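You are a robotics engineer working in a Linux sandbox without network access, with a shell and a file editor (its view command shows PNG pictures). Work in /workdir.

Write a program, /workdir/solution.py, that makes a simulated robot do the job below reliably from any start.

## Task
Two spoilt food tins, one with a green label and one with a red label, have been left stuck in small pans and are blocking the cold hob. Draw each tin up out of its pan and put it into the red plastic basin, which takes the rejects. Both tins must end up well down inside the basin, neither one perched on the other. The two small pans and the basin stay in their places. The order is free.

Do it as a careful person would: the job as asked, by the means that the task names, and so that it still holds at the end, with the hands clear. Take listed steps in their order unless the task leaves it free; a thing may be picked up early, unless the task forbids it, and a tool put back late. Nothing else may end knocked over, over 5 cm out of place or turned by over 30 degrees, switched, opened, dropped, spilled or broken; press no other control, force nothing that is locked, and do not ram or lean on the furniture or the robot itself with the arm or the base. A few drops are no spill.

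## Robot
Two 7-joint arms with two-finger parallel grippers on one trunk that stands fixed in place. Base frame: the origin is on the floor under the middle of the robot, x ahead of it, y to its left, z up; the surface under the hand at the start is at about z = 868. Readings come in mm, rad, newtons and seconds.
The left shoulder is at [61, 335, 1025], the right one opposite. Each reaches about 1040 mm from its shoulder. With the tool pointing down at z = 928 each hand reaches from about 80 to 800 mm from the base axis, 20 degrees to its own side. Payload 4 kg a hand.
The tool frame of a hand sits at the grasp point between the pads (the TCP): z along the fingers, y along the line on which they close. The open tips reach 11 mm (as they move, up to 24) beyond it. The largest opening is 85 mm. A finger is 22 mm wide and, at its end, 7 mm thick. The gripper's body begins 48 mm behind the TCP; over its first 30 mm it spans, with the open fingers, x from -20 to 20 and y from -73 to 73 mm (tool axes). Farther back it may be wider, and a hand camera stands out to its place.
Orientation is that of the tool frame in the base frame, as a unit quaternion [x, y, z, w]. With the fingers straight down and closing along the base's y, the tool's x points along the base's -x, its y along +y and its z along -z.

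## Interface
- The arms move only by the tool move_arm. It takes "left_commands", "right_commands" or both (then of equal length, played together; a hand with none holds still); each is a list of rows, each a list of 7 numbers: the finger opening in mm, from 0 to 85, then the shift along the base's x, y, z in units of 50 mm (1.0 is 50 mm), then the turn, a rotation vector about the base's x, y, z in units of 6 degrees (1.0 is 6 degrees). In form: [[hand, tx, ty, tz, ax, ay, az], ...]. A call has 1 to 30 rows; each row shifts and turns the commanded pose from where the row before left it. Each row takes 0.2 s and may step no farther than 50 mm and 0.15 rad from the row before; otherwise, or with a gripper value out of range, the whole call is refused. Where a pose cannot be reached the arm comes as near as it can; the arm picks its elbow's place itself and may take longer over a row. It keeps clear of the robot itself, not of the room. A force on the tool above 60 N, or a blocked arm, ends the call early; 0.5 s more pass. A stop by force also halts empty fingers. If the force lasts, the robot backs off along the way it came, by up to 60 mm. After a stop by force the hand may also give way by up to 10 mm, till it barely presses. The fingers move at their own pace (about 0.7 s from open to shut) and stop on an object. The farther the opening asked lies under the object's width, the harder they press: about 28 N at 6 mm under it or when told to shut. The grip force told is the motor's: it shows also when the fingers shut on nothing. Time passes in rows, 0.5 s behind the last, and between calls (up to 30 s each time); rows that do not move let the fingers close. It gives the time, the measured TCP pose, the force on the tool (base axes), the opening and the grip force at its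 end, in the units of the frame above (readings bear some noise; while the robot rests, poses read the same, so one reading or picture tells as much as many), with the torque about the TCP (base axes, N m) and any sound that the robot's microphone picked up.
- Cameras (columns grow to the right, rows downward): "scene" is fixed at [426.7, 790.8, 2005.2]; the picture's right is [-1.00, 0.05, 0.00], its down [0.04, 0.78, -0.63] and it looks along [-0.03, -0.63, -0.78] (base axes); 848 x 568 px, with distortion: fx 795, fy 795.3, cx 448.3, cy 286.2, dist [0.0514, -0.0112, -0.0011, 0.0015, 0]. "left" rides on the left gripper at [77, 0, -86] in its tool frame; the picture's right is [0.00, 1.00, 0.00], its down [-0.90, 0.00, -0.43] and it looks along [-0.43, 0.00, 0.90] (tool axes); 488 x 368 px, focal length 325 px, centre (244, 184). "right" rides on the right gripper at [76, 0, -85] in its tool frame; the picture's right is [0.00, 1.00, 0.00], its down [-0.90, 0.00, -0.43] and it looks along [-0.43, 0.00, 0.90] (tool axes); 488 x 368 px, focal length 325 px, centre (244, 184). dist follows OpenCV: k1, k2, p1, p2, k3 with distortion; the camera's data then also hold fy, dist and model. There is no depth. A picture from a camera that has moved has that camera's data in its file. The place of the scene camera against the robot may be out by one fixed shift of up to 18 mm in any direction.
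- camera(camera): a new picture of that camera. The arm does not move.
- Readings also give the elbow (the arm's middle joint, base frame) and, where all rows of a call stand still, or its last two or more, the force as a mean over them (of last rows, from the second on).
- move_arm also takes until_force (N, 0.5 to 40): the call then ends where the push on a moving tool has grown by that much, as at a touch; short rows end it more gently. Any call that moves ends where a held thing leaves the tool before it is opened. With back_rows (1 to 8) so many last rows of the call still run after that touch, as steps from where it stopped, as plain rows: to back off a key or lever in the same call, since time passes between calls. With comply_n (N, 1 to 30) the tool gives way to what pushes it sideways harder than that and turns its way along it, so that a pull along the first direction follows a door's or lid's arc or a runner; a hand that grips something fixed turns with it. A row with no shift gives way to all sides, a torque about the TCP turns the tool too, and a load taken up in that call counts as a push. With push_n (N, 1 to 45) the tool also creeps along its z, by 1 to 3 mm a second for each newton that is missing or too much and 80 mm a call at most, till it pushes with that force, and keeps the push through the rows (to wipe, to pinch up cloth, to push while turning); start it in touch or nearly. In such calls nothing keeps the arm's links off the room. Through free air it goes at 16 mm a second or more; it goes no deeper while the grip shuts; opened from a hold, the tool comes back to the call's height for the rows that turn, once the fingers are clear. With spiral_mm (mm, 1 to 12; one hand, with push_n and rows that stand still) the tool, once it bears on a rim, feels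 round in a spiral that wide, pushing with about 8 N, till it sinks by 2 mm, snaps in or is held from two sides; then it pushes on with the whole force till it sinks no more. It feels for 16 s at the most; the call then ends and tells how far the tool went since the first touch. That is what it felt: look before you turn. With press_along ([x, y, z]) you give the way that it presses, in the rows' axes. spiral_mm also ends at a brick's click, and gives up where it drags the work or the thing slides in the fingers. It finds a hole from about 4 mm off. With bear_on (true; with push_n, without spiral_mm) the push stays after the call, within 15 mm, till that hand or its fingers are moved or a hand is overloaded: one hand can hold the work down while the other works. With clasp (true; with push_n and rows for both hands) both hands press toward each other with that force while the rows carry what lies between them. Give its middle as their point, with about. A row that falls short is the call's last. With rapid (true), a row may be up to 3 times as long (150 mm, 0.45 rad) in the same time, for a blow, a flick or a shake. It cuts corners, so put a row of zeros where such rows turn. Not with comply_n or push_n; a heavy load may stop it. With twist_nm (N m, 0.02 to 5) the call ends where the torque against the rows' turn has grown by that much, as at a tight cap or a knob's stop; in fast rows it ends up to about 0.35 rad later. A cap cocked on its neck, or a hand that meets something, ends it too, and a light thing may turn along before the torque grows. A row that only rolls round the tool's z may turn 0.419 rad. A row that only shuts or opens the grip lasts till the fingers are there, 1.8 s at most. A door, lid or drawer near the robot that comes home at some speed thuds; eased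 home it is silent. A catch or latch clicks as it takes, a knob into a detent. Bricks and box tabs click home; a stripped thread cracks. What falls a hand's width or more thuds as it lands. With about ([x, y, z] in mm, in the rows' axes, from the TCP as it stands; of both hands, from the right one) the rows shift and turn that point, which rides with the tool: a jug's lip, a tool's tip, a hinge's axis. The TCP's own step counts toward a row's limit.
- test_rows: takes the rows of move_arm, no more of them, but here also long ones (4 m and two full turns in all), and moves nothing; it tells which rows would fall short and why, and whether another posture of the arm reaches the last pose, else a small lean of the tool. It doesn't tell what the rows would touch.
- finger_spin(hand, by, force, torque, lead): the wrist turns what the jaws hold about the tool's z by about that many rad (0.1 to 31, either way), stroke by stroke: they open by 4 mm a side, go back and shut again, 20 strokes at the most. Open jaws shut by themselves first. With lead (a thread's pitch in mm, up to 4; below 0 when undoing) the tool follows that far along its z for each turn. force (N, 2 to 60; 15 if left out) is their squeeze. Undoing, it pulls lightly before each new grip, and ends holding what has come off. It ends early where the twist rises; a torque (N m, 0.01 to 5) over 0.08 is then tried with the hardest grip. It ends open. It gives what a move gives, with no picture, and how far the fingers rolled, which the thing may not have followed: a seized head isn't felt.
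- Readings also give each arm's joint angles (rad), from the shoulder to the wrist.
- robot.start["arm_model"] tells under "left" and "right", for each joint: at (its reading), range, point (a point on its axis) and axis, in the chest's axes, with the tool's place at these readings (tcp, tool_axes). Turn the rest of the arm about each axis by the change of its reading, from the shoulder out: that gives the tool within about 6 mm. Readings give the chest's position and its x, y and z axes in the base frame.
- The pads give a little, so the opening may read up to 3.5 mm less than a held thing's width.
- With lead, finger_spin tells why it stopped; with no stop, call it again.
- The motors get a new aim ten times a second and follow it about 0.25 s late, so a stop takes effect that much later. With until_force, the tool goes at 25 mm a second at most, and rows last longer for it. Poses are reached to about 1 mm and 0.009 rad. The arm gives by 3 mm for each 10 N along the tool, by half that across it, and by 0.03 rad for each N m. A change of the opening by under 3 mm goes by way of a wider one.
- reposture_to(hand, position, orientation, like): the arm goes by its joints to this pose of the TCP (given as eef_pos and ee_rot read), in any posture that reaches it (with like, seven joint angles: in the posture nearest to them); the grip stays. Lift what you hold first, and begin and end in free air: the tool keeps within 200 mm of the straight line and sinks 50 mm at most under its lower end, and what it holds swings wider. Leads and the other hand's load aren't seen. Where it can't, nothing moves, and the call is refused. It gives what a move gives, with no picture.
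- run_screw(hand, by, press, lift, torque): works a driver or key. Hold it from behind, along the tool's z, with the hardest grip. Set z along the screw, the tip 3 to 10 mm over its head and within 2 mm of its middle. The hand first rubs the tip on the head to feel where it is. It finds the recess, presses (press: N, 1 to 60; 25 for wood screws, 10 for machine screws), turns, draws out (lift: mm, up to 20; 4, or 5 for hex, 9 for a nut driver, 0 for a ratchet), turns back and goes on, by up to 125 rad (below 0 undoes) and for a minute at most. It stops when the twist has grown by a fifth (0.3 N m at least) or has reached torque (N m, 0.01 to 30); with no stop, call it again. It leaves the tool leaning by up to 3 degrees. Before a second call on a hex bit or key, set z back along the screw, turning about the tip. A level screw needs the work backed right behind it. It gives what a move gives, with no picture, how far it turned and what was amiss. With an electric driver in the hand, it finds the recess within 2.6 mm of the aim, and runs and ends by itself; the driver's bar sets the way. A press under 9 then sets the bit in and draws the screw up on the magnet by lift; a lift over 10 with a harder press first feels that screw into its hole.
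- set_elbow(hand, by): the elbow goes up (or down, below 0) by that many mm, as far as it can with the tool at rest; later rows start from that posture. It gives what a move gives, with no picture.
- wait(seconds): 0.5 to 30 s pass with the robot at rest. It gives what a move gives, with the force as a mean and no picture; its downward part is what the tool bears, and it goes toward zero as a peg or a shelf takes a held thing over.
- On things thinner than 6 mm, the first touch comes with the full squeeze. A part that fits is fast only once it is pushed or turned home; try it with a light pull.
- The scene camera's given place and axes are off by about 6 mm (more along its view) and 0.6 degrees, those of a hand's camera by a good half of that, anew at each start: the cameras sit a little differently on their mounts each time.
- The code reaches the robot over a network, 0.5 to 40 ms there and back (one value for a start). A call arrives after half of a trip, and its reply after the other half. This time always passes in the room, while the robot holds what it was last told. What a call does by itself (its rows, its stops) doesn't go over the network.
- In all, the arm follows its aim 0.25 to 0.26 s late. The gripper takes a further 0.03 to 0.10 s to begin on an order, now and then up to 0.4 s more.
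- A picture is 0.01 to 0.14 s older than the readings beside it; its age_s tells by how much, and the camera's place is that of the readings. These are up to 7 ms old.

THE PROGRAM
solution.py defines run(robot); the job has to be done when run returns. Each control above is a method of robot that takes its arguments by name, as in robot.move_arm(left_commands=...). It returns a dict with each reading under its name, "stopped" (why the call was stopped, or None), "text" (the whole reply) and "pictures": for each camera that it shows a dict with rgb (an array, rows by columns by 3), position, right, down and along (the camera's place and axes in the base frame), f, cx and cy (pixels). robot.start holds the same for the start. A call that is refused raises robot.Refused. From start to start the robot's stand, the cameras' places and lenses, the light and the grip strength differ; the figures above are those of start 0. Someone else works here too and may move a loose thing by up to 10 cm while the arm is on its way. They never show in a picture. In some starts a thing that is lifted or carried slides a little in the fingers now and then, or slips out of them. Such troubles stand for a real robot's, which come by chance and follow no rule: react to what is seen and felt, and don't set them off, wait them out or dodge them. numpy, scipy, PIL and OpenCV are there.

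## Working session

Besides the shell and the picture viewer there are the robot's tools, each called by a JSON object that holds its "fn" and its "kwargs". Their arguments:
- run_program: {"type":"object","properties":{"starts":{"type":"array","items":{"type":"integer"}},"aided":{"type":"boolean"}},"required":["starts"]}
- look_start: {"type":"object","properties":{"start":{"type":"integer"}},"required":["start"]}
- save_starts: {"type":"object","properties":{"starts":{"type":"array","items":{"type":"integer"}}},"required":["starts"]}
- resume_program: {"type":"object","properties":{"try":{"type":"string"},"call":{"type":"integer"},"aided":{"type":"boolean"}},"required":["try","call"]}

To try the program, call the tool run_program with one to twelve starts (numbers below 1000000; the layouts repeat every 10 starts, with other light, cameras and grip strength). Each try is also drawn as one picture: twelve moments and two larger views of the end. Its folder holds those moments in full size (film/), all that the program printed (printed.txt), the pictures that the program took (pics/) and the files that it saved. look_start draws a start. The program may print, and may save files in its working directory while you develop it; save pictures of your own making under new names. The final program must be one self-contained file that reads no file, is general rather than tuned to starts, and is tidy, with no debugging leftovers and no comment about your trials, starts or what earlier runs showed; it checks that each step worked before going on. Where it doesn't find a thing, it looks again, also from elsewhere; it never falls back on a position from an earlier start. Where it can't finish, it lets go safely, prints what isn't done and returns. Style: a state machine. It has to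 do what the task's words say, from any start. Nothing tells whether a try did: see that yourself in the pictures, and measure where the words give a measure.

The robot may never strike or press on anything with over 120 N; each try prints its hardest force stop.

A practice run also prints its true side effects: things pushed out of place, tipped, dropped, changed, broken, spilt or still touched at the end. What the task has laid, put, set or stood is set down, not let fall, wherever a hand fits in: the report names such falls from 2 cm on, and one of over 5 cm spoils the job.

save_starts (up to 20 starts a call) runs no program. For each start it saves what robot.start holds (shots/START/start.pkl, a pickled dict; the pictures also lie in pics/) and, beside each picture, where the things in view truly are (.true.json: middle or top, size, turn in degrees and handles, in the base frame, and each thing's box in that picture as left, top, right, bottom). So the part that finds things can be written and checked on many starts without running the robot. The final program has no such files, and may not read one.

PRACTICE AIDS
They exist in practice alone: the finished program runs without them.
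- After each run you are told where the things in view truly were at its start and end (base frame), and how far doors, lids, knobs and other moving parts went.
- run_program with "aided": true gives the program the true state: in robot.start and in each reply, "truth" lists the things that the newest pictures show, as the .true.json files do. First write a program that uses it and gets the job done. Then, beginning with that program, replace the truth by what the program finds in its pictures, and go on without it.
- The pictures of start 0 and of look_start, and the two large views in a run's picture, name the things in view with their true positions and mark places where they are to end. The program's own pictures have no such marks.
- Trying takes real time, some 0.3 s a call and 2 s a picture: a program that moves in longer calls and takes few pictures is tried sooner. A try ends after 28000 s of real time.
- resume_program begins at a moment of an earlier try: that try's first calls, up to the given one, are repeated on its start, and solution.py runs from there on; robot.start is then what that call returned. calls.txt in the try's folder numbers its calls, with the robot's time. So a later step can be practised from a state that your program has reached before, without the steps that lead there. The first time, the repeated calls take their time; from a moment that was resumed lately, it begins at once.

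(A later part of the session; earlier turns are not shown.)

{"fn": "run_program", "kwargs": {"starts": [200,201,202,203,204,205,206,207,208,209,210,211]}}

```text
start 200: the program ran to its end; ended at 114 s after 66 calls; force stops 0; side effects: none; picture: runs/019_start200/film.png
truly, at the start (base frame, mm): food tin middle [427.0, 283.0, 970.0], turned -180.0 degrees; plastic basin middle [520.0, 70.0, 958.0], turned -180.0 degrees; food tin middle [428.0, -185.0, 970.0], turned 180.0 degrees; steel milk pot middle [427.0, 283.0, 952.0], turned -180.0 degrees; old milk pan middle [428.0, -147.0, 964.0], turned 180.0 degrees; large burner cap middle [432.0, 292.0, 896.0], turned 180.0 degrees; medium ring knob middle [304.0, 170.0, 876.0], turned to 0.0 degrees (shut 0.0, open 170.0); near pan support middle [524.0, 289.0, 890.0], turned 180.0 degrees; simmer ring knob middle [304.0, -48.0, 876.0], turned to 0.0 degrees (shut 0.0, open 170.0); small ring knob middle [304.0, -120.0, 876.0], turned to 0.0 degrees (shut 0.0, open 170.0); wok ring knob middle [304.0, 27.0, 876.0], turned to 0.0 degrees (shut 0.0, open 170.0); large ring knob middle [304.0, 99.0, 876.0], turned to 0.0 degrees (shut 0.0, open 170.0); hob spark button middle [309.0, -185.0, 872.0], slid to -0.0 (shut 0.0, open 4.0); medium burner cap middle [612.0, 295.0, 896.0], turned 180.0 degrees; wok pan support middle [513.0, 70.0, 890.0], turned 180.0 degrees; far pan support middle [524.0, -178.0, 890.0], turned 180.0 degrees
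truly, at the end (base frame, mm): food tin middle [524.0, 112.0, 970.0], turned 180.0 degrees; plastic basin middle [520.0, 70.0, 958.0], turned 180.0 degrees; food tin middle [523.0, 26.0, 970.0], turned 180.0 degrees; steel milk pot middle [427.0, 283.0, 952.0], turned -180.0 degrees; large burner cap middle [432.0, 292.0, 896.0], turned 180.0 degrees; old milk pan middle [428.0, -147.0, 964.0], turned 180.0 degrees; hob spark button middle [309.0, -185.0, 872.0], slid to -0.0 (shut 0.0, open 4.0); medium ring knob middle [304.0, 170.0, 876.0], turned to 0.0 degrees (shut 0.0, open 170.0); fork middle [545.0, -465.0, 927.0], turned 180.0 degrees; near pan support middle [524.0, 289.0, 890.0], turned -180.0 degrees; small ring knob middle [304.0, -120.0, 876.0], turned to 0.0 degrees (shut 0.0, open 170.0); large ring knob middle [304.0, 99.0, 876.0], turned to 0.0 degrees (shut 0.0, open 170.0); far pan support middle [524.0, -178.0, 890.0], turned 180.0 degrees; medium burner cap middle [612.0, 295.0, 896.0], turned 180.0 degrees; simmer ring knob middle [304.0, -48.0, 876.0], turned to 0.0 degrees (shut 0.0, open 170.0); wok ring knob middle [304.0, 27.0, 876.0], turned to 0.0 degrees (shut 0.0, open 170.0)
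truly, parts that move: medium ring knob turns from 0 (shut) to 170 (open) degrees: 0 at the start, 0 to 0 on the way, 0 at the end; simmer ring knob turns from 0 (shut) to 170 (open) degrees: 0 at the start, 0 to 0 on the way, 0 at the end; small ring knob turns from 0 (shut) to 170 (open) degrees: 0 at the start, 0 to 0 on the way, 0 at the end; wok ring knob turns from 0 (shut) to 170 (open) degrees: 0 at the start, 0 to 0 on the way, 0 at the end; large ring knob turns from 0 (shut) to 170 (open) degrees: 0 at the start, 0 to 0 on the way, 0 at the end; hob spark button slides from 0 (shut) to 4 (open) mm: -0 at the start, -0 to -0 on the way, -0 at the end

start 201: the program ran to its end; ended at 107 s after 66 calls; force stops 0; side effects: none; picture: runs/019_start201/film.png
truly, at the start (base frame, mm): food tin middle [477.0, 233.0, 970.0], turned 180.0 degrees; plastic basin middle [570.0, 20.0, 958.0], turned 180.0 degrees; food tin middle [478.0, -235.0, 970.0], turned 180.0 degrees; old milk pan middle [478.0, -197.0, 964.0], turned 180.0 degrees; simmer ring knob middle [354.0, -98.0, 876.0], turned to 0.0 degrees (shut 0.0, open 170.0); wok ring knob middle [354.0, -23.0, 876.0], turned to 0.0 degrees (shut 0.0, open 170.0); steel milk pot middle [477.0, 233.0, 952.0], turned 180.0 degrees; small ring knob middle [354.0, -170.0, 876.0], turned to 0.0 degrees (shut 0.0, open 170.0); large ring knob middle [354.0, 49.0, 876.0], turned to 0.0 degrees (shut 0.0, open 170.0); hob spark button middle [359.0, -235.0, 872.0], slid to -0.0 (shut 0.0, open 4.0); medium ring knob middle [354.0, 120.0, 876.0], turned to 0.0 degrees (shut 0.0, open 170.0); large burner cap middle [482.0, 242.0, 896.0], turned 180.0 degrees; wok pan support middle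 [563.0, 20.0, 890.0], turned 180.0 degrees; far pan support middle [574.0, -229.0, 890.0], turned 180.0 degrees; near pan support middle [574.0, 239.0, 890.0], turned 180.0 degrees; simmer burner cap middle [660.0, -225.0, 896.0], turned 180.0 degrees
truly, at the end (base frame, mm): food tin middle [570.0, 65.0, 970.0], turned 180.0 degrees; plastic basin middle [570.0, 20.0, 958.0], turned 180.0 degrees; food tin middle [570.0, -21.0, 970.0], turned -174.0 degrees; steel milk pot middle [477.0, 233.0, 952.0], turned 180.0 degrees; old milk pan middle [478.0, -197.0, 964.0], turned 180.0 degrees; hob spark button middle [359.0, -235.0, 872.0], slid to -0.0 (shut 0.0, open 4.0); large burner cap middle [482.0, 242.0, 896.0], turned 180.0 degrees; small ring knob middle [354.0, -170.0, 876.0], turned to 0.0 degrees (shut 0.0, open 170.0); medium ring knob middle [354.0, 120.0, 876.0], turned to 0.0 degrees (shut 0.0, open 170.0); simmer ring knob middle [354.0, -98.0, 876.0], turned to 0.0 degrees (shut 0.0, open 170.0); far pan support middle [574.0, -229.0, 890.0], turned 180.0 degrees; near pan support middle [574.0, 239.0, 890.0], turned 180.0 degrees; fork middle [595.0, -515.0, 927.0], turned 180.0 degrees; large ring knob middle [354.0, 49.0, 876.0], turned to 0.0 degrees (shut 0.0, open 170.0); wok ring knob middle [354.0, -23.0, 876.0], turned to 0.0 degrees (shut 0.0, open 170.0); simmer burner cap middle [660.0, -225.0, 896.0], turned 180.0 degrees
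truly, parts that move: simmer ring knob turns from 0 (shut) to 170 (open) degrees: 0 at the start, 0 to 0 on the way, 0 at the end; wok ring knob turns from 0 (shut) to 170 (open) degrees: 0 at the start, 0 to 0 on the way, 0 at the end; small ring knob turns from 0 (shut) to 170 (open) degrees: 0 at the start, 0 to 0 on the way, 0 at the end; large ring knob turns from 0 (shut) to 170 (open) degrees: 0 at the start, 0 to 0 on the way, 0 at the end; hob spark button slides from 0 (shut) to 4 (open) mm: -0 at the start, -0 to -0 on the way, -0 at the end; medium ring knob turns from 0 (shut) to 170 (open) degrees: 0 at the start, 0 to 0 on the way, 0 at the end

start 202: the program ran to its end; ended at 107 s after 66 calls; force stops 0; side effects: none; picture: runs/019_start202/film.png
truly, at the start (base frame, mm): food tin middle [427.0, 233.0, 970.0], turned 180.0 degrees; plastic basin middle [520.0, 20.0, 958.0], turned 180.0 degrees; food tin middle [428.0, -235.0, 970.0], turned 180.0 degrees; old milk pan middle [428.0, -197.0, 964.0], turned 180.0 degrees; steel milk pot middle [427.0, 233.0, 952.0], turned 180.0 degrees; simmer ring knob middle [304.0, -98.0, 876.0], turned to 0.0 degrees (shut 0.0, open 170.0); small ring knob middle [304.0, -170.0, 876.0], turned to 0.0 degrees (shut 0.0, open 170.0); wok ring knob middle [304.0, -23.0, 876.0], turned to 0.0 degrees (shut 0.0, open 170.0); hob spark button middle [309.0, -235.0, 872.0], slid to -0.0 (shut 0.0, open 4.0); large burner cap middle [432.0, 242.0, 896.0], turned 180.0 degrees; medium ring knob middle [304.0, 120.0, 876.0], turned to 0.0 degrees (shut 0.0, open 170.0); large ring knob middle [304.0, 49.0, 876.0], turned to 0.0 degrees (shut 0.0, open 170.0); far pan support middle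 [524.0, -229.0, 890.0], turned 180.0 degrees; wok pan support middle [513.0, 20.0, 890.0], turned 180.0 degrees; near pan support middle [524.0, 239.0, 890.0], turned 180.0 degrees; simmer burner cap middle [610.0, -225.0, 896.0], turned 180.0 degrees
truly, at the end (base frame, mm): food tin middle [522.0, 62.0, 970.0], turned 174.0 degrees; plastic basin middle [520.0, 20.0, 958.0], turned 180.0 degrees; food tin middle [522.0, -20.0, 970.0], turned 180.0 degrees; steel milk pot middle [427.0, 233.0, 952.0], turned 180.0 degrees; old milk pan middle [428.0, -197.0, 964.0], turned 180.0 degrees; large burner cap middle [432.0, 242.0, 896.0], turned 180.0 degrees; hob spark button middle [309.0, -235.0, 872.0], slid to -0.0 (shut 0.0, open 4.0); small ring knob middle [304.0, -170.0, 876.0], turned to 0.0 degrees (shut 0.0, open 170.0); near pan support middle [524.0, 239.0, 890.0], turned 180.0 degrees; far pan support middle [524.0, -229.0, 890.0], turned 180.0 degrees; fork middle [545.0, -515.0, 927.0], turned 180.0 degrees; simmer ring knob middle [304.0, -98.0, 876.0], turned to 0.0 degrees (shut 0.0, open 170.0); medium burner cap middle [612.0, 245.0, 896.0], turned 180.0 degrees; simmer burner cap middle [610.0, -225.0, 896.0], turned 180.0 degrees; cutlery basket middle [607.0, -535.0, 896.0], turned 180.0 degrees; wok pan support middle [513.0, 20.0, 890.0], turned 180.0 degrees
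truly, parts that move: simmer ring knob turns from 0 (shut) to 170 (open) degrees: 0 at the start, 0 to 0 on the way, 0 at the end; small ring knob turns from 0 (shut) to 170 (open) degrees: 0 at the start, 0 to 0 on the way, 0 at the end; wok ring knob turns from 0 (shut) to 170 (open) degrees: 0 at the start, 0 to 0 on the way, 0 at the end; hob spark button slides from 0 (shut) to 4 (open) mm: -0 at the start, -0 to -0 on the way, -0 at the end; medium ring knob turns from 0 (shut) to 170 (open) degrees: 0 at the start, 0 to 0 on the way, 0 at the end; large ring knob turns from 0 (shut) to 170 (open) degrees: 0 at the start, 0 to 0 on the way, 0 at the end

start 203: the program ran to its end; ended at 127 s after 78 calls; force stops 0; side effects: none; picture: runs/019_start203/film.png
truly, at the start (base frame, mm): food tin middle [427.0, 283.0, 970.0], turned 180.0 degrees; plastic basin middle [520.0, 70.0, 958.0], turned 180.0 degrees; food tin middle [428.0, -185.0, 970.0], turned 180.0 degrees; old milk pan middle [428.0, -147.0, 964.0], turned 180.0 degrees; steel milk pot middle [427.0, 283.0, 952.0], turned 180.0 degrees; medium ring knob middle [304.0, 170.0, 876.0], turned to 0.0 degrees (shut 0.0, open 170.0); simmer ring knob middle [304.0, -48.0, 876.0], turned to 0.0 degrees (shut 0.0, open 170.0); small ring knob middle [304.0, -120.0, 876.0], turned to 0.0 degrees (shut 0.0, open 170.0); large ring knob middle [304.0, 99.0, 876.0], turned to 0.0 degrees (shut 0.0, open 170.0); large burner cap middle [432.0, 292.0, 896.0], turned 180.0 degrees; wok ring knob middle [304.0, 27.0, 876.0], turned to 0.0 degrees (shut 0.0, open 170.0); hob spark button middle [309.0, -185.0, 872.0], slid to -0.0 (shut 0.0, open 4.0); wok pan support middle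 [513.0, 70.0, 890.0], turned 180.0 degrees; far pan support middle [524.0, -179.0, 890.0], turned 180.0 degrees; near pan support middle [524.0, 289.0, 890.0], turned 180.0 degrees; simmer burner cap middle [610.0, -175.0, 896.0], turned 180.0 degrees
truly, at the end (base frame, mm): food tin middle [522.0, 114.0, 970.0], turned 173.0 degrees; plastic basin middle [520.0, 70.0, 958.0], turned 180.0 degrees; food tin middle [522.0, 27.0, 970.0], turned 180.0 degrees; steel milk pot middle [430.0, 282.0, 952.0], turned 180.0 degrees; large burner cap middle [432.0, 292.0, 896.0], turned 180.0 degrees; old milk pan middle [428.0, -147.0, 964.0], turned 180.0 degrees; hob spark button middle [309.0, -185.0, 872.0], slid to -0.0 (shut 0.0, open 4.0); fork middle [545.0, -465.0, 927.0], turned 180.0 degrees; near pan support middle [524.0, 289.0, 890.0], turned 180.0 degrees; small ring knob middle [304.0, -120.0, 876.0], turned to 0.0 degrees (shut 0.0, open 170.0); far pan support middle [524.0, -179.0, 890.0], turned 180.0 degrees; medium burner cap middle [612.0, 295.0, 896.0], turned 180.0 degrees; simmer ring knob middle [304.0, -48.0, 876.0], turned to 0.0 degrees (shut 0.0, open 170.0); wok ring knob middle [304.0, 27.0, 876.0], turned to 0.0 degrees (shut 0.0, open 170.0); simmer burner cap middle [610.0, -175.0, 896.0], turned 180.0 degrees; cutlery basket middle [607.0, -485.0, 896.0], turned 180.0 degrees
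truly, parts that move: medium ring knob turns from 0 (shut) to 170 (open) degrees: 0 at the start, 0 to 0 on the way, 0 at the end; simmer ring knob turns from 0 (shut) to 170 (open) degrees: 0 at the start, 0 to 0 on the way, 0 at the end; small ring knob turns from 0 (shut) to 170 (open) degrees: 0 at the start, 0 to 0 on the way, 0 at the end; large ring knob turns from 0 (shut) to 170 (open) degrees: 0 at the start, 0 to 0 on the way, 0 at the end; wok ring knob turns from 0 (shut) to 170 (open) degrees: 0 at the start, 0 to 0 on the way, 0 at the end; hob spark button slides from 0 (shut) to 4 (open) mm: -0 at the start, -0 to -0 on the way, -0 at the end
The green tin slipped out of the fingers and fell.

start 204: the program ran to its end; ended at 127 s after 78 calls; force stops 0; side effects: none; picture: runs/019_start204/film.png
truly, at the start (base frame, mm): food tin middle [477.0, 233.0, 970.0], turned 180.0 degrees; plastic basin middle [570.0, 20.0, 958.0], turned 180.0 degrees; food tin middle [478.0, -235.0, 970.0], turned 180.0 degrees; old milk pan middle [478.0, -197.0, 964.0], turned 180.0 degrees; simmer ring knob middle [354.0, -98.0, 876.0], turned to 0.0 degrees (shut 0.0, open 170.0); small ring knob middle [354.0, -170.0, 876.0], turned to 0.0 degrees (shut 0.0, open 170.0); wok ring knob middle [354.0, -23.0, 876.0], turned to 0.0 degrees (shut 0.0, open 170.0); hob spark button middle [359.0, -235.0, 872.0], slid to -0.0 (shut 0.0, open 4.0); large ring knob middle [354.0, 49.0, 876.0], turned to 0.0 degrees (shut 0.0, open 170.0); steel milk pot middle [477.0, 233.0, 952.0], turned 180.0 degrees; medium ring knob middle [354.0, 120.0, 876.0], turned to 0.0 degrees (shut 0.0, open 170.0); wok pan support middle [563.0, 20.0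, 890.0], turned 180.0 degrees; far pan support middle [574.0, -229.0, 890.0], turned 180.0 degrees; large burner cap middle [482.0, 242.0, 896.0], turned 180.0 degrees; simmer burner cap middle [660.0, -225.0, 896.0], turned 180.0 degrees
truly, at the end (base frame, mm): food tin middle [573.0, 64.0, 970.0], turned -180.0 degrees; plastic basin middle [570.0, 20.0, 958.0], turned 180.0 degrees; food tin middle [573.0, -22.0, 970.0], turned -177.0 degrees; steel milk pot middle [477.0, 233.0, 952.0], turned 180.0 degrees; old milk pan middle [478.0, -197.0, 964.0], turned -180.0 degrees; hob spark button middle [359.0, -235.0, 872.0], slid to -0.0 (shut 0.0, open 4.0); large burner cap middle [482.0, 242.0, 896.0], turned 180.0 degrees; small ring knob middle [354.0, -170.0, 876.0], turned to 0.0 degrees (shut 0.0, open 170.0); medium ring knob middle [354.0, 120.0, 876.0], turned to 0.0 degrees (shut 0.0, open 170.0); simmer ring knob middle [354.0, -98.0, 876.0], turned to 0.0 degrees (shut 0.0, open 170.0); near pan support middle [574.0, 239.0, 890.0], turned 180.0 degrees; far pan support middle [574.0, -229.0, 890.0], turned 180.0 degrees; fork middle [595.0, -515.0, 927.0], turned 180.0 degrees; large ring knob middle [354.0, 49.0, 876.0], turned to 0.0 degrees (shut 0.0, open 170.0); wok ring knob middle [354.0, -23.0, 876.0], turned to 0.0 degrees (shut 0.0, open 170.0); medium burner cap middle [662.0, 245.0, 896.0], turned 180.0 degrees
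truly, parts that move: simmer ring knob turns from 0 (shut) to 170 (open) degrees: 0 at the start, 0 to 0 on the way, 0 at the end; small ring knob turns from 0 (shut) to 170 (open) degrees: 0 at the start, 0 to 0 on the way, 0 at the end; wok ring knob turns from 0 (shut) to 170 (open) degrees: 0 at the start, 0 to 0 on the way, 0 at the end; hob spark button slides from 0 (shut) to 4 (open) mm: -0 at the start, -0 to -0 on the way, -0 at the end; large ring knob turns from 0 (shut) to 170 (open) degrees: 0 at the start, 0 to 0 on the way, 0 at the end; medium ring knob turns from 0 (shut) to 170 (open) degrees: 0 at the start, 0 to 0 on the way, 0 at the end
The red tin slipped out of the fingers and fell.

start 205: the program ran to its end; ended at 110 s after 66 calls; force stops 0; side effects: none; picture: runs/019_start205/film.png
truly, at the start (base frame, mm): food tin middle [427.0, 233.0, 970.0], turned 180.0 degrees; plastic basin middle [520.0, 20.0, 958.0], turned 180.0 degrees; food tin middle [428.0, -235.0, 970.0], turned 180.0 degrees; steel milk pot middle [427.0, 233.0, 952.0], turned 180.0 degrees; old milk pan middle [428.0, -197.0, 964.0], turned 180.0 degrees; large burner cap middle [432.0, 242.0, 896.0], turned 180.0 degrees; small ring knob middle [304.0, -170.0, 876.0], turned to 0.0 degrees (shut 0.0, open 170.0); simmer ring knob middle [304.0, -98.0, 876.0], turned to 0.0 degrees (shut 0.0, open 170.0); hob spark button middle [309.0, -235.0, 872.0], slid to -0.0 (shut 0.0, open 4.0); wok ring knob middle [304.0, -23.0, 876.0], turned to 0.0 degrees (shut 0.0, open 170.0); near pan support middle [524.0, 239.0, 890.0], turned 180.0 degrees; medium ring knob middle [304.0, 120.0, 876.0], turned to 0.0 degrees (shut 0.0, open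 170.0); far pan support middle [524.0, -229.0, 890.0], turned 180.0 degrees; large ring knob middle [304.0, 49.0, 876.0], turned to 0.0 degrees (shut 0.0, open 170.0); medium burner cap middle [612.0, 245.0, 896.0], turned 180.0 degrees; wok pan support middle [513.0, 20.0, 890.0], turned 180.0 degrees
truly, at the end (base frame, mm): food tin middle [523.0, 63.0, 970.0], turned -180.0 degrees; plastic basin middle [520.0, 20.0, 958.0], turned 180.0 degrees; food tin middle [523.0, -24.0, 970.0], turned 180.0 degrees; steel milk pot middle [427.0, 233.0, 952.0], turned 180.0 degrees; old milk pan middle [428.0, -197.0, 964.0], turned 180.0 degrees; large burner cap middle [432.0, 242.0, 896.0], turned 180.0 degrees; hob spark button middle [309.0, -235.0, 872.0], slid to -0.0 (shut 0.0, open 4.0); small ring knob middle [304.0, -170.0, 876.0], turned to 0.0 degrees (shut 0.0, open 170.0); medium ring knob middle [304.0, 120.0, 876.0], turned to 0.0 degrees (shut 0.0, open 170.0); near pan support middle [524.0, 239.0, 890.0], turned 180.0 degrees; far pan support middle [524.0, -229.0, 890.0], turned 180.0 degrees; fork middle [545.0, -515.0, 927.0], turned 180.0 degrees; simmer ring knob middle [304.0, -98.0, 876.0], turned to 0.0 degrees (shut 0.0, open 170.0); large ring knob middle [304.0, 49.0, 876.0], turned to 0.0 degrees (shut 0.0, open 170.0); medium burner cap middle [612.0, 245.0, 896.0], turned 180.0 degrees; simmer burner cap middle [610.0, -225.0, 896.0], turned 180.0 degrees
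truly, parts that move: small ring knob turns from 0 (shut) to 170 (open) degrees: 0 at the start, 0 to 0 on the way, 0 at the end; simmer ring knob turns from 0 (shut) to 170 (open) degrees: 0 at the start, 0 to 0 on the way, 0 at the end; hob spark button slides from 0 (shut) to 4 (open) mm: -0 at the start, -0 to -0 on the way, -0 at the end; wok ring knob turns from 0 (shut) to 170 (open) degrees: 0 at the start, 0 to 0 on the way, 0 at the end; medium ring knob turns from 0 (shut) to 170 (open) degrees: 0 at the start, 0 to 0 on the way, 0 at the end; large ring knob turns from 0 (shut) to 170 (open) degrees: 0 at the start, 0 to 0 on the way, 0 at the end

start 206: the program ran to its end; ended at 108 s after 66 calls; force stops 0; side effects: none; picture: runs/019_start206/film.png
truly, at the start (base frame, mm): food tin middle [427.0, 283.0, 970.0], turned -180.0 degrees; plastic basin middle [520.0, 70.0, 958.0], turned -180.0 degrees; food tin middle [428.0, -185.0, 970.0], turned 180.0 degrees; steel milk pot middle [427.0, 283.0, 952.0], turned -180.0 degrees; old milk pan middle [428.0, -147.0, 964.0], turned 180.0 degrees; large burner cap middle [432.0, 292.0, 896.0], turned 180.0 degrees; small ring knob middle [304.0, -120.0, 876.0], turned to 0.0 degrees (shut 0.0, open 170.0); simmer ring knob middle [304.0, -48.0, 876.0], turned to 0.0 degrees (shut 0.0, open 170.0); medium ring knob middle [304.0, 170.0, 876.0], turned to 0.0 degrees (shut 0.0, open 170.0); hob spark button middle [309.0, -185.0, 872.0], slid to -0.0 (shut 0.0, open 4.0); near pan support middle [524.0, 289.0, 890.0], turned 180.0 degrees; wok ring knob middle [304.0, 27.0, 876.0], turned to 0.0 degrees (shut 0.0, open 170.0); far pan support middle [524.0, -178.0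, 890.0], turned 180.0 degrees; large ring knob middle [304.0, 99.0, 876.0], turned to 0.0 degrees (shut 0.0, open 170.0); medium burner cap middle [612.0, 295.0, 896.0], turned 180.0 degrees; wok pan support middle [513.0, 70.0, 890.0], turned 180.0 degrees
truly, at the end (base frame, mm): food tin middle [521.0, 113.0, 970.0], turned -179.0 degrees; plastic basin middle [520.0, 70.0, 958.0], turned -180.0 degrees; food tin middle [522.0, 26.0, 970.0], turned -180.0 degrees; steel milk pot middle [427.0, 283.0, 952.0], turned 180.0 degrees; large burner cap middle [432.0, 292.0, 896.0], turned 180.0 degrees; old milk pan middle [428.0, -147.0, 964.0], turned -180.0 degrees; hob spark button middle [309.0, -185.0, 872.0], slid to -0.0 (shut 0.0, open 4.0); medium ring knob middle [304.0, 170.0, 876.0], turned to 0.0 degrees (shut 0.0, open 170.0); fork middle [545.0, -465.0, 927.0], turned 180.0 degrees; near pan support middle [524.0, 289.0, 890.0], turned -180.0 degrees; small ring knob middle [304.0, -120.0, 876.0], turned to 0.0 degrees (shut 0.0, open 170.0); large ring knob middle [304.0, 99.0, 876.0], turned to 0.0 degrees (shut 0.0, open 170.0); far pan support middle [524.0, -178.0, 890.0], turned -180.0 degrees; medium burner cap middle [612.0, 295.0, 896.0], turned 180.0 degrees; simmer ring knob middle [304.0, -48.0, 876.0], turned to 0.0 degrees (shut 0.0, open 170.0); wok ring knob middle [304.0, 27.0, 876.0], turned to 0.0 degrees (shut 0.0, open 170.0)
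truly, parts that move: small ring knob turns from 0 (shut) to 170 (open) degrees: 0 at the start, 0 to 0 on the way, 0 at the end; simmer ring knob turns from 0 (shut) to 170 (open) degrees: 0 at the start, 0 to 0 on the way, 0 at the end; medium ring knob turns from 0 (shut) to 170 (open) degrees: 0 at the start, 0 to 0 on the way, 0 at the end; hob spark button slides from 0 (shut) to 4 (open) mm: -0 at the start, -0 to -0 on the way, -0 at the end; wok ring knob turns from 0 (shut) to 170 (open) degrees: 0 at the start, 0 to 0 on the way, 0 at the end; large ring knob turns from 0 (shut) to 170 (open) degrees: 0 at the start, 0 to 0 on the way, 0 at the end

start 207: the program ran to its end; ended at 109 s after 66 calls; force stops 0; side effects: none; picture: runs/019_start207/film.png
truly, at the start (base frame, mm): food tin middle [477.0, 233.0, 970.0], turned 180.0 degrees; plastic basin middle [570.0, 20.0, 958.0], turned 180.0 degrees; food tin middle [478.0, -235.0, 970.0], turned 180.0 degrees; steel milk pot middle [477.0, 233.0, 952.0], turned 180.0 degrees; old milk pan middle [478.0, -197.0, 964.0], turned 180.0 degrees; medium ring knob middle [354.0, 120.0, 876.0], turned to 0.0 degrees (shut 0.0, open 170.0); large burner cap middle [482.0, 242.0, 896.0], turned 180.0 degrees; large ring knob middle [354.0, 49.0, 876.0], turned to 0.0 degrees (shut 0.0, open 170.0); simmer ring knob middle [354.0, -98.0, 876.0], turned to 0.0 degrees (shut 0.0, open 170.0); small ring knob middle [354.0, -170.0, 876.0], turned to 0.0 degrees (shut 0.0, open 170.0); wok ring knob middle [354.0, -23.0, 876.0], turned to 0.0 degrees (shut 0.0, open 170.0); hob spark button middle [359.0, -235.0, 872.0], slid to -0.0 (shut 0.0, open 4.0); near pan support middle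 [574.0, 239.0, 890.0], turned 180.0 degrees; wok pan support middle [563.0, 20.0, 890.0], turned 180.0 degrees; far pan support middle [574.0, -229.0, 890.0], turned 180.0 degrees
truly, at the end (base frame, mm): food tin middle [572.0, 64.0, 970.0], turned 180.0 degrees; plastic basin middle [570.0, 20.0, 958.0], turned 180.0 degrees; food tin middle [572.0, -23.0, 970.0], turned 180.0 degrees; steel milk pot middle [477.0, 233.0, 952.0], turned 180.0 degrees; old milk pan middle [478.0, -197.0, 964.0], turned 180.0 degrees; hob spark button middle [359.0, -235.0, 872.0], slid to -0.0 (shut 0.0, open 4.0); large burner cap middle [482.0, 242.0, 896.0], turned 180.0 degrees; small ring knob middle [354.0, -170.0, 876.0], turned to 0.0 degrees (shut 0.0, open 170.0); medium ring knob middle [354.0, 120.0, 876.0], turned to 0.0 degrees (shut 0.0, open 170.0); simmer ring knob middle [354.0, -98.0, 876.0], turned to 0.0 degrees (shut 0.0, open 170.0); near pan support middle [574.0, 239.0, 890.0], turned 180.0 degrees; far pan support middle [574.0, -229.0, 890.0], turned 180.0 degrees; fork middle [595.0, -515.0, 927.0], turned 180.0 degrees; large ring knob middle [354.0, 49.0, 876.0], turned to 0.0 degrees (shut 0.0, open 170.0); wok ring knob middle [354.0, -23.0, 876.0], turned to 0.0 degrees (shut 0.0, open 170.0); medium burner cap middle [662.0, 245.0, 896.0], turned 180.0 degrees
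truly, parts that move: medium ring knob turns from 0 (shut) to 170 (open) degrees: 0 at the start, 0 to 0 on the way, 0 at the end; large ring knob turns from 0 (shut) to 170 (open) degrees: 0 at the start, 0 to 0 on the way, 0 at the end; simmer ring knob turns from 0 (shut) to 170 (open) degrees: 0 at the start, 0 to 0 on the way, 0 at the end; small ring knob turns from 0 (shut) to 170 (open) degrees: 0 at the start, 0 to 0 on the way, 0 at the end; wok ring knob turns from 0 (shut) to 170 (open) degrees: 0 at the start, 0 to 0 on the way, 0 at the end; hob spark button slides from 0 (shut) to 4 (open) mm: -0 at the start, -0 to -0 on the way, -0 at the end

start 208: the program ran to its end; ended at 110 s after 66 calls; force stops 0; side effects: none; picture: runs/019_start208/film.png
truly, at the start (base frame, mm): food tin middle [427.0, 233.0, 970.0], turned 180.0 degrees; plastic basin middle [520.0, 20.0, 958.0], turned 180.0 degrees; food tin middle [428.0, -235.0, 970.0], turned 180.0 degrees; old milk pan middle [428.0, -197.0, 964.0], turned 180.0 degrees; steel milk pot middle [427.0, 233.0, 952.0], turned 180.0 degrees; simmer ring knob middle [304.0, -98.0, 876.0], turned to 0.0 degrees (shut 0.0, open 170.0); small ring knob middle [304.0, -170.0, 876.0], turned to 0.0 degrees (shut 0.0, open 170.0); wok ring knob middle [304.0, -23.0, 876.0], turned to 0.0 degrees (shut 0.0, open 170.0); large burner cap middle [432.0, 242.0, 896.0], turned 180.0 degrees; medium ring knob middle [304.0, 120.0, 876.0], turned to 0.0 degrees (shut 0.0, open 170.0); hob spark button middle [309.0, -235.0, 872.0], slid to -0.0 (shut 0.0, open 4.0); large ring knob middle [304.0, 49.0, 876.0], turned to 0.0 degrees (shut 0.0, open 170.0); wok pan support middle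 [513.0, 20.0, 890.0], turned 180.0 degrees; far pan support middle [524.0, -229.0, 890.0], turned 180.0 degrees; near pan support middle [524.0, 239.0, 890.0], turned 180.0 degrees; simmer burner cap middle [610.0, -225.0, 896.0], turned 180.0 degrees
truly, at the end (base frame, mm): food tin middle [522.0, 63.0, 970.0], turned 180.0 degrees; plastic basin middle [520.0, 20.0, 958.0], turned 180.0 degrees; food tin middle [524.0, -22.0, 970.0], turned -180.0 degrees; steel milk pot middle [427.0, 233.0, 952.0], turned 180.0 degrees; old milk pan middle [428.0, -197.0, 964.0], turned 180.0 degrees; large burner cap middle [432.0, 242.0, 896.0], turned 180.0 degrees; hob spark button middle [309.0, -235.0, 872.0], slid to -0.0 (shut 0.0, open 4.0); small ring knob middle [304.0, -170.0, 876.0], turned to 0.0 degrees (shut 0.0, open 170.0); medium ring knob middle [304.0, 120.0, 876.0], turned to 0.0 degrees (shut 0.0, open 170.0); near pan support middle [524.0, 239.0, 890.0], turned 180.0 degrees; far pan support middle [524.0, -229.0, 890.0], turned 180.0 degrees; simmer ring knob middle [304.0, -98.0, 876.0], turned to 0.0 degrees (shut 0.0, open 170.0); fork middle [545.0, -515.0, 927.0], turned 180.0 degrees; large ring knob middle [304.0, 49.0, 876.0], turned to 0.0 degrees (shut 0.0, open 170.0); medium burner cap middle [612.0, 245.0, 896.0], turned 180.0 degrees; simmer burner cap middle [610.0, -225.0, 896.0], turned 180.0 degrees
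truly, parts that move: simmer ring knob turns from 0 (shut) to 170 (open) degrees: 0 at the start, 0 to 0 on the way, 0 at the end; small ring knob turns from 0 (shut) to 170 (open) degrees: 0 at the start, 0 to 0 on the way, 0 at the end; wok ring knob turns from 0 (shut) to 170 (open) degrees: 0 at the start, 0 to 0 on the way, 0 at the end; medium ring knob turns from 0 (shut) to 170 (open) degrees: 0 at the start, 0 to 0 on the way, 0 at the end; hob spark button slides from 0 (shut) to 4 (open) mm: -0 at the start, -0 to -0 on the way, -0 at the end; large ring knob turns from 0 (shut) to 170 (open) degrees: 0 at the start, 0 to 0 on the way, 0 at the end

start 209: the program ran to its end; ended at 108 s after 66 calls; force stops 0; side effects: none; picture: runs/019_start209/film.png
truly, at the start (base frame, mm): food tin middle [427.0, 283.0, 970.0], turned 180.0 degrees; plastic basin middle [520.0, 70.0, 958.0], turned 180.0 degrees; food tin middle [428.0, -185.0, 970.0], turned 180.0 degrees; old milk pan middle [428.0, -147.0, 964.0], turned 180.0 degrees; steel milk pot middle [427.0, 283.0, 952.0], turned 180.0 degrees; medium ring knob middle [304.0, 170.0, 876.0], turned to 0.0 degrees (shut 0.0, open 170.0); simmer ring knob middle [304.0, -48.0, 876.0], turned to 0.0 degrees (shut 0.0, open 170.0); small ring knob middle [304.0, -120.0, 876.0], turned to 0.0 degrees (shut 0.0, open 170.0); large ring knob middle [304.0, 99.0, 876.0], turned to 0.0 degrees (shut 0.0, open 170.0); large burner cap middle [432.0, 292.0, 896.0], turned 180.0 degrees; wok ring knob middle [304.0, 27.0, 876.0], turned to 0.0 degrees (shut 0.0, open 170.0); hob spark button middle [309.0, -185.0, 872.0], slid to -0.0 (shut 0.0, open 4.0); far pan support middle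 [524.0, -179.0, 890.0], turned 180.0 degrees; wok pan support middle [513.0, 70.0, 890.0], turned 180.0 degrees; near pan support middle [524.0, 289.0, 890.0], turned 180.0 degrees; simmer burner cap middle [610.0, -175.0, 896.0], turned 180.0 degrees
truly, at the end (base frame, mm): food tin middle [522.0, 114.0, 970.0], turned 180.0 degrees; plastic basin middle [520.0, 70.0, 958.0], turned 180.0 degrees; food tin middle [522.0, 26.0, 970.0], turned 180.0 degrees; steel milk pot middle [427.0, 283.0, 952.0], turned 180.0 degrees; large burner cap middle [432.0, 292.0, 896.0], turned 180.0 degrees; old milk pan middle [428.0, -147.0, 964.0], turned 180.0 degrees; hob spark button middle [309.0, -185.0, 872.0], slid to -0.0 (shut 0.0, open 4.0); medium ring knob middle [304.0, 170.0, 876.0], turned to 0.0 degrees (shut 0.0, open 170.0); fork middle [545.0, -465.0, 927.0], turned 180.0 degrees; near pan support middle [524.0, 289.0, 890.0], turned 180.0 degrees; small ring knob middle [304.0, -120.0, 876.0], turned to 0.0 degrees (shut 0.0, open 170.0); large ring knob middle [304.0, 99.0, 876.0], turned to 0.0 degrees (shut 0.0, open 170.0); far pan support middle [524.0, -179.0, 890.0], turned 180.0 degrees; simmer ring knob middle [304.0, -48.0, 876.0], turned to 0.0 degrees (shut 0.0, open 170.0); wok ring knob middle [304.0, 27.0, 876.0], turned to 0.0 degrees (shut 0.0, open 170.0); simmer burner cap middle [610.0, -175.0, 896.0], turned 180.0 degrees
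truly, parts that move: medium ring knob turns from 0 (shut) to 170 (open) degrees: 0 at the start, 0 to 0 on the way, 0 at the end; simmer ring knob turns from 0 (shut) to 170 (open) degrees: 0 at the start, 0 to 0 on the way, 0 at the end; small ring knob turns from 0 (shut) to 170 (open) degrees: 0 at the start, 0 to 0 on the way, 0 at the end; large ring knob turns from 0 (shut) to 170 (open) degrees: 0 at the start, 0 to 0 on the way, 0 at the end; wok ring knob turns from 0 (shut) to 170 (open) degrees: 0 at the start, 0 to 0 on the way, 0 at the end; hob spark button slides from 0 (shut) to 4 (open) mm: -0 at the start, -0 to -0 on the way, -0 at the end

start 210: the program ran to its end; ended at 109 s after 66 calls; force stops 0; side effects: none; picture: runs/019_start210/film.png
truly, at the start (base frame, mm): food tin middle [427.0, 283.0, 970.0], turned 180.0 degrees; plastic basin middle [520.0, 70.0, 958.0], turned 180.0 degrees; food tin middle [428.0, -185.0, 970.0], turned 180.0 degrees; old milk pan middle [428.0, -147.0, 964.0], turned 180.0 degrees; simmer ring knob middle [304.0, -48.0, 876.0], turned to 0.0 degrees (shut 0.0, open 170.0); steel milk pot middle [427.0, 283.0, 952.0], turned 180.0 degrees; wok ring knob middle [304.0, 27.0, 876.0], turned to 0.0 degrees (shut 0.0, open 170.0); small ring knob middle [304.0, -120.0, 876.0], turned to 0.0 degrees (shut 0.0, open 170.0); large ring knob middle [304.0, 99.0, 876.0], turned to 0.0 degrees (shut 0.0, open 170.0); hob spark button middle [309.0, -185.0, 872.0], slid to -0.0 (shut 0.0, open 4.0); wok pan support middle [513.0, 70.0, 890.0], turned 180.0 degrees; far pan support middle [524.0, -179.0, 890.0], turned 180.0 degrees; medium ring knob middle [304.0, 170.0, 876.0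], turned to 0.0 degrees (shut 0.0, open 170.0); large burner cap middle [432.0, 292.0, 896.0], turned 180.0 degrees; simmer burner cap middle [610.0, -175.0, 896.0], turned 180.0 degrees; near pan support middle [524.0, 289.0, 890.0], turned 180.0 degrees
truly, at the end (base frame, mm): food tin middle [521.0, 114.0, 970.0], turned -180.0 degrees; plastic basin middle [520.0, 70.0, 958.0], turned 180.0 degrees; food tin middle [524.0, 28.0, 970.0], turned 180.0 degrees; steel milk pot middle [427.0, 283.0, 952.0], turned 180.0 degrees; large burner cap middle [432.0, 292.0, 896.0], turned 180.0 degrees; old milk pan middle [428.0, -147.0, 964.0], turned 180.0 degrees; hob spark button middle [309.0, -185.0, 872.0], slid to -0.0 (shut 0.0, open 4.0); medium ring knob middle [304.0, 170.0, 876.0], turned to 0.0 degrees (shut 0.0, open 170.0); fork middle [545.0, -465.0, 927.0], turned 180.0 degrees; near pan support middle [524.0, 289.0, 890.0], turned 180.0 degrees; small ring knob middle [304.0, -120.0, 876.0], turned to 0.0 degrees (shut 0.0, open 170.0); large ring knob middle [304.0, 99.0, 876.0], turned to 0.0 degrees (shut 0.0, open 170.0); far pan support middle [524.0, -179.0, 890.0], turned 180.0 degrees; medium burner cap middle [612.0, 295.0, 896.0], turned 180.0 degrees; simmer ring knob middle [304.0, -48.0, 876.0], turned to 0.0 degrees (shut 0.0, open 170.0); wok ring knob middle [304.0, 27.0, 876.0], turned to 0.0 degrees (shut 0.0, open 170.0)
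truly, parts that move: simmer ring knob turns from 0 (shut) to 170 (open) degrees: 0 at the start, 0 to 0 on the way, 0 at the end; wok ring knob turns from 0 (shut) to 170 (open) degrees: 0 at the start, 0 to 0 on the way, 0 at the end; small ring knob turns from 0 (shut) to 170 (open) degrees: 0 at the start, 0 to 0 on the way, 0 at the end; large ring knob turns from 0 (shut) to 170 (open) degrees: 0 at the start, 0 to 0 on the way, 0 at the end; hob spark button slides from 0 (shut) to 4 (open) mm: -0 at the start, -0 to -0 on the way, -0 at the end; medium ring knob turns from 0 (shut) to 170 (open) degrees: 0 at the start, 0 to 0 on the way, 0 at the end

start 211: the program ran to its end; ended at 110 s after 66 calls; force stops 0; side effects: none; picture: runs/019_start211/film.png
truly, at the start (base frame, mm): food tin middle [477.0, 233.0, 970.0], turned 180.0 degrees; plastic basin middle [570.0, 20.0, 958.0], turned 180.0 degrees; food tin middle [478.0, -235.0, 970.0], turned 180.0 degrees; steel milk pot middle [477.0, 233.0, 952.0], turned 180.0 degrees; old milk pan middle [478.0, -197.0, 964.0], turned 180.0 degrees; medium ring knob middle [354.0, 120.0, 876.0], turned to 0.0 degrees (shut 0.0, open 170.0); large ring knob middle [354.0, 49.0, 876.0], turned to 0.0 degrees (shut 0.0, open 170.0); large burner cap middle [482.0, 242.0, 896.0], turned 180.0 degrees; simmer ring knob middle [354.0, -98.0, 876.0], turned to 0.0 degrees (shut 0.0, open 170.0); small ring knob middle [354.0, -170.0, 876.0], turned to 0.0 degrees (shut 0.0, open 170.0); wok ring knob middle [354.0, -23.0, 876.0], turned to 0.0 degrees (shut 0.0, open 170.0); hob spark button middle [359.0, -235.0, 872.0], slid to -0.0 (shut 0.0, open 4.0); near pan support middle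 [574.0, 239.0, 890.0], turned 180.0 degrees; wok pan support middle [563.0, 20.0, 890.0], turned 180.0 degrees; far pan support middle [574.0, -229.0, 890.0], turned 180.0 degrees; medium burner cap middle [662.0, 245.0, 896.0], turned 180.0 degrees
truly, at the end (base frame, mm): food tin middle [572.0, 64.0, 970.0], turned -180.0 degrees; plastic basin middle [570.0, 20.0, 958.0], turned 180.0 degrees; food tin middle [572.0, -21.0, 970.0], turned -180.0 degrees; steel milk pot middle [477.0, 233.0, 952.0], turned 180.0 degrees; old milk pan middle [478.0, -197.0, 964.0], turned 180.0 degrees; hob spark button middle [359.0, -235.0, 872.0], slid to -0.0 (shut 0.0, open 4.0); large burner cap middle [482.0, 242.0, 896.0], turned 180.0 degrees; small ring knob middle [354.0, -170.0, 876.0], turned to 0.0 degrees (shut 0.0, open 170.0); medium ring knob middle [354.0, 120.0, 876.0], turned to 0.0 degrees (shut 0.0, open 170.0); simmer ring knob middle [354.0, -98.0, 876.0], turned to 0.0 degrees (shut 0.0, open 170.0); near pan support middle [574.0, 239.0, 890.0], turned 180.0 degrees; far pan support middle [574.0, -229.0, 890.0], turned 180.0 degrees; fork middle [595.0, -515.0, 927.0], turned 180.0 degrees; large ring knob middle [354.0, 49.0, 876.0], turned to 0.0 degrees (shut 0.0, open 170.0); wok ring knob middle [354.0, -23.0, 876.0], turned to 0.0 degrees (shut 0.0, open 170.0); medium burner cap middle [662.0, 245.0, 896.0], turned 180.0 degrees
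truly, parts that move: medium ring knob turns from 0 (shut) to 170 (open) degrees: 0 at the start, 0 to 0 on the way, 0 at the end; large ring knob turns from 0 (shut) to 170 (open) degrees: 0 at the start, 0 to 0 on the way, 0 at the end; simmer ring knob turns from 0 (shut) to 170 (open) degrees: 0 at the start, 0 to 0 on the way, 0 at the end; small ring knob turns from 0 (shut) to 170 (open) degrees: 0 at the start, 0 to 0 on the way, 0 at the end; wok ring knob turns from 0 (shut) to 170 (open) degrees: 0 at the start, 0 to 0 on the way, 0 at the end; hob spark button slides from 0 (shut) to 4 (open) mm: -0 at the start, -0 to -0 on the way, -0 at the end
```

```bash
cd /workdir && cmp solution.py final.py && cmp solution.py runs/019_start211/solution.py && echo "solution.py is the file of run 019"; for s in 203 204; do echo == $s; awk '{printf "%s", substr($4,1,1)}' runs/019_start$s/calls.txt; echo; done; python - <<'E'
from PIL import Image
a,b=(Image.open(f'runs/019_start{s}/film.png').convert('RGB').crop((0,0,1280,600)) for s in (203,204))
o=Image.new('RGB',(1280,1200)); o.paste(a,(0,0)); o.paste(b,(0,600)); o.save('v/last.png')
E
```

```text
solution.py is the file of run 019
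== 203
mmmmmcmcmcmcmcmcwmmcmmmmmcmcwmmcmmwcmcmmmmmmcmmmcmcmcmcmcwmmcmmwcmcmmmmmmmmcmm
== 204
mmmmmcmcmcmcmcmcwmmcmmwcmcmmmmmmcmmmcmcmcmcmcwmmcmmmmmcmcwmmcmmwcmcmmmmmmmmcmm
```

View /workdir/v/last.png

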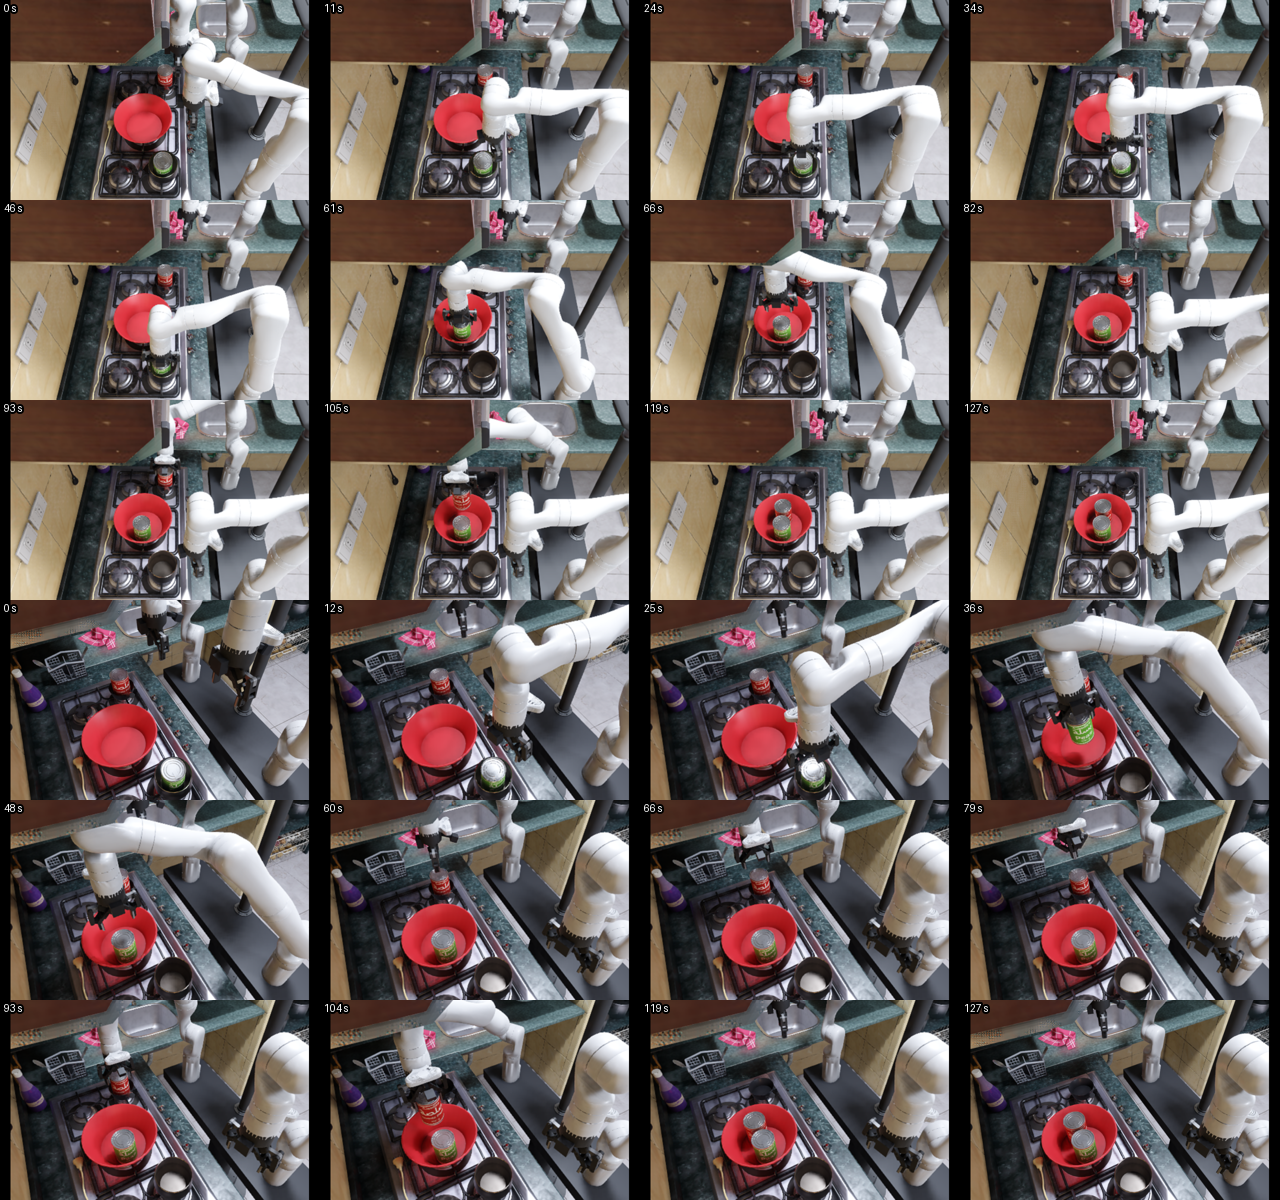

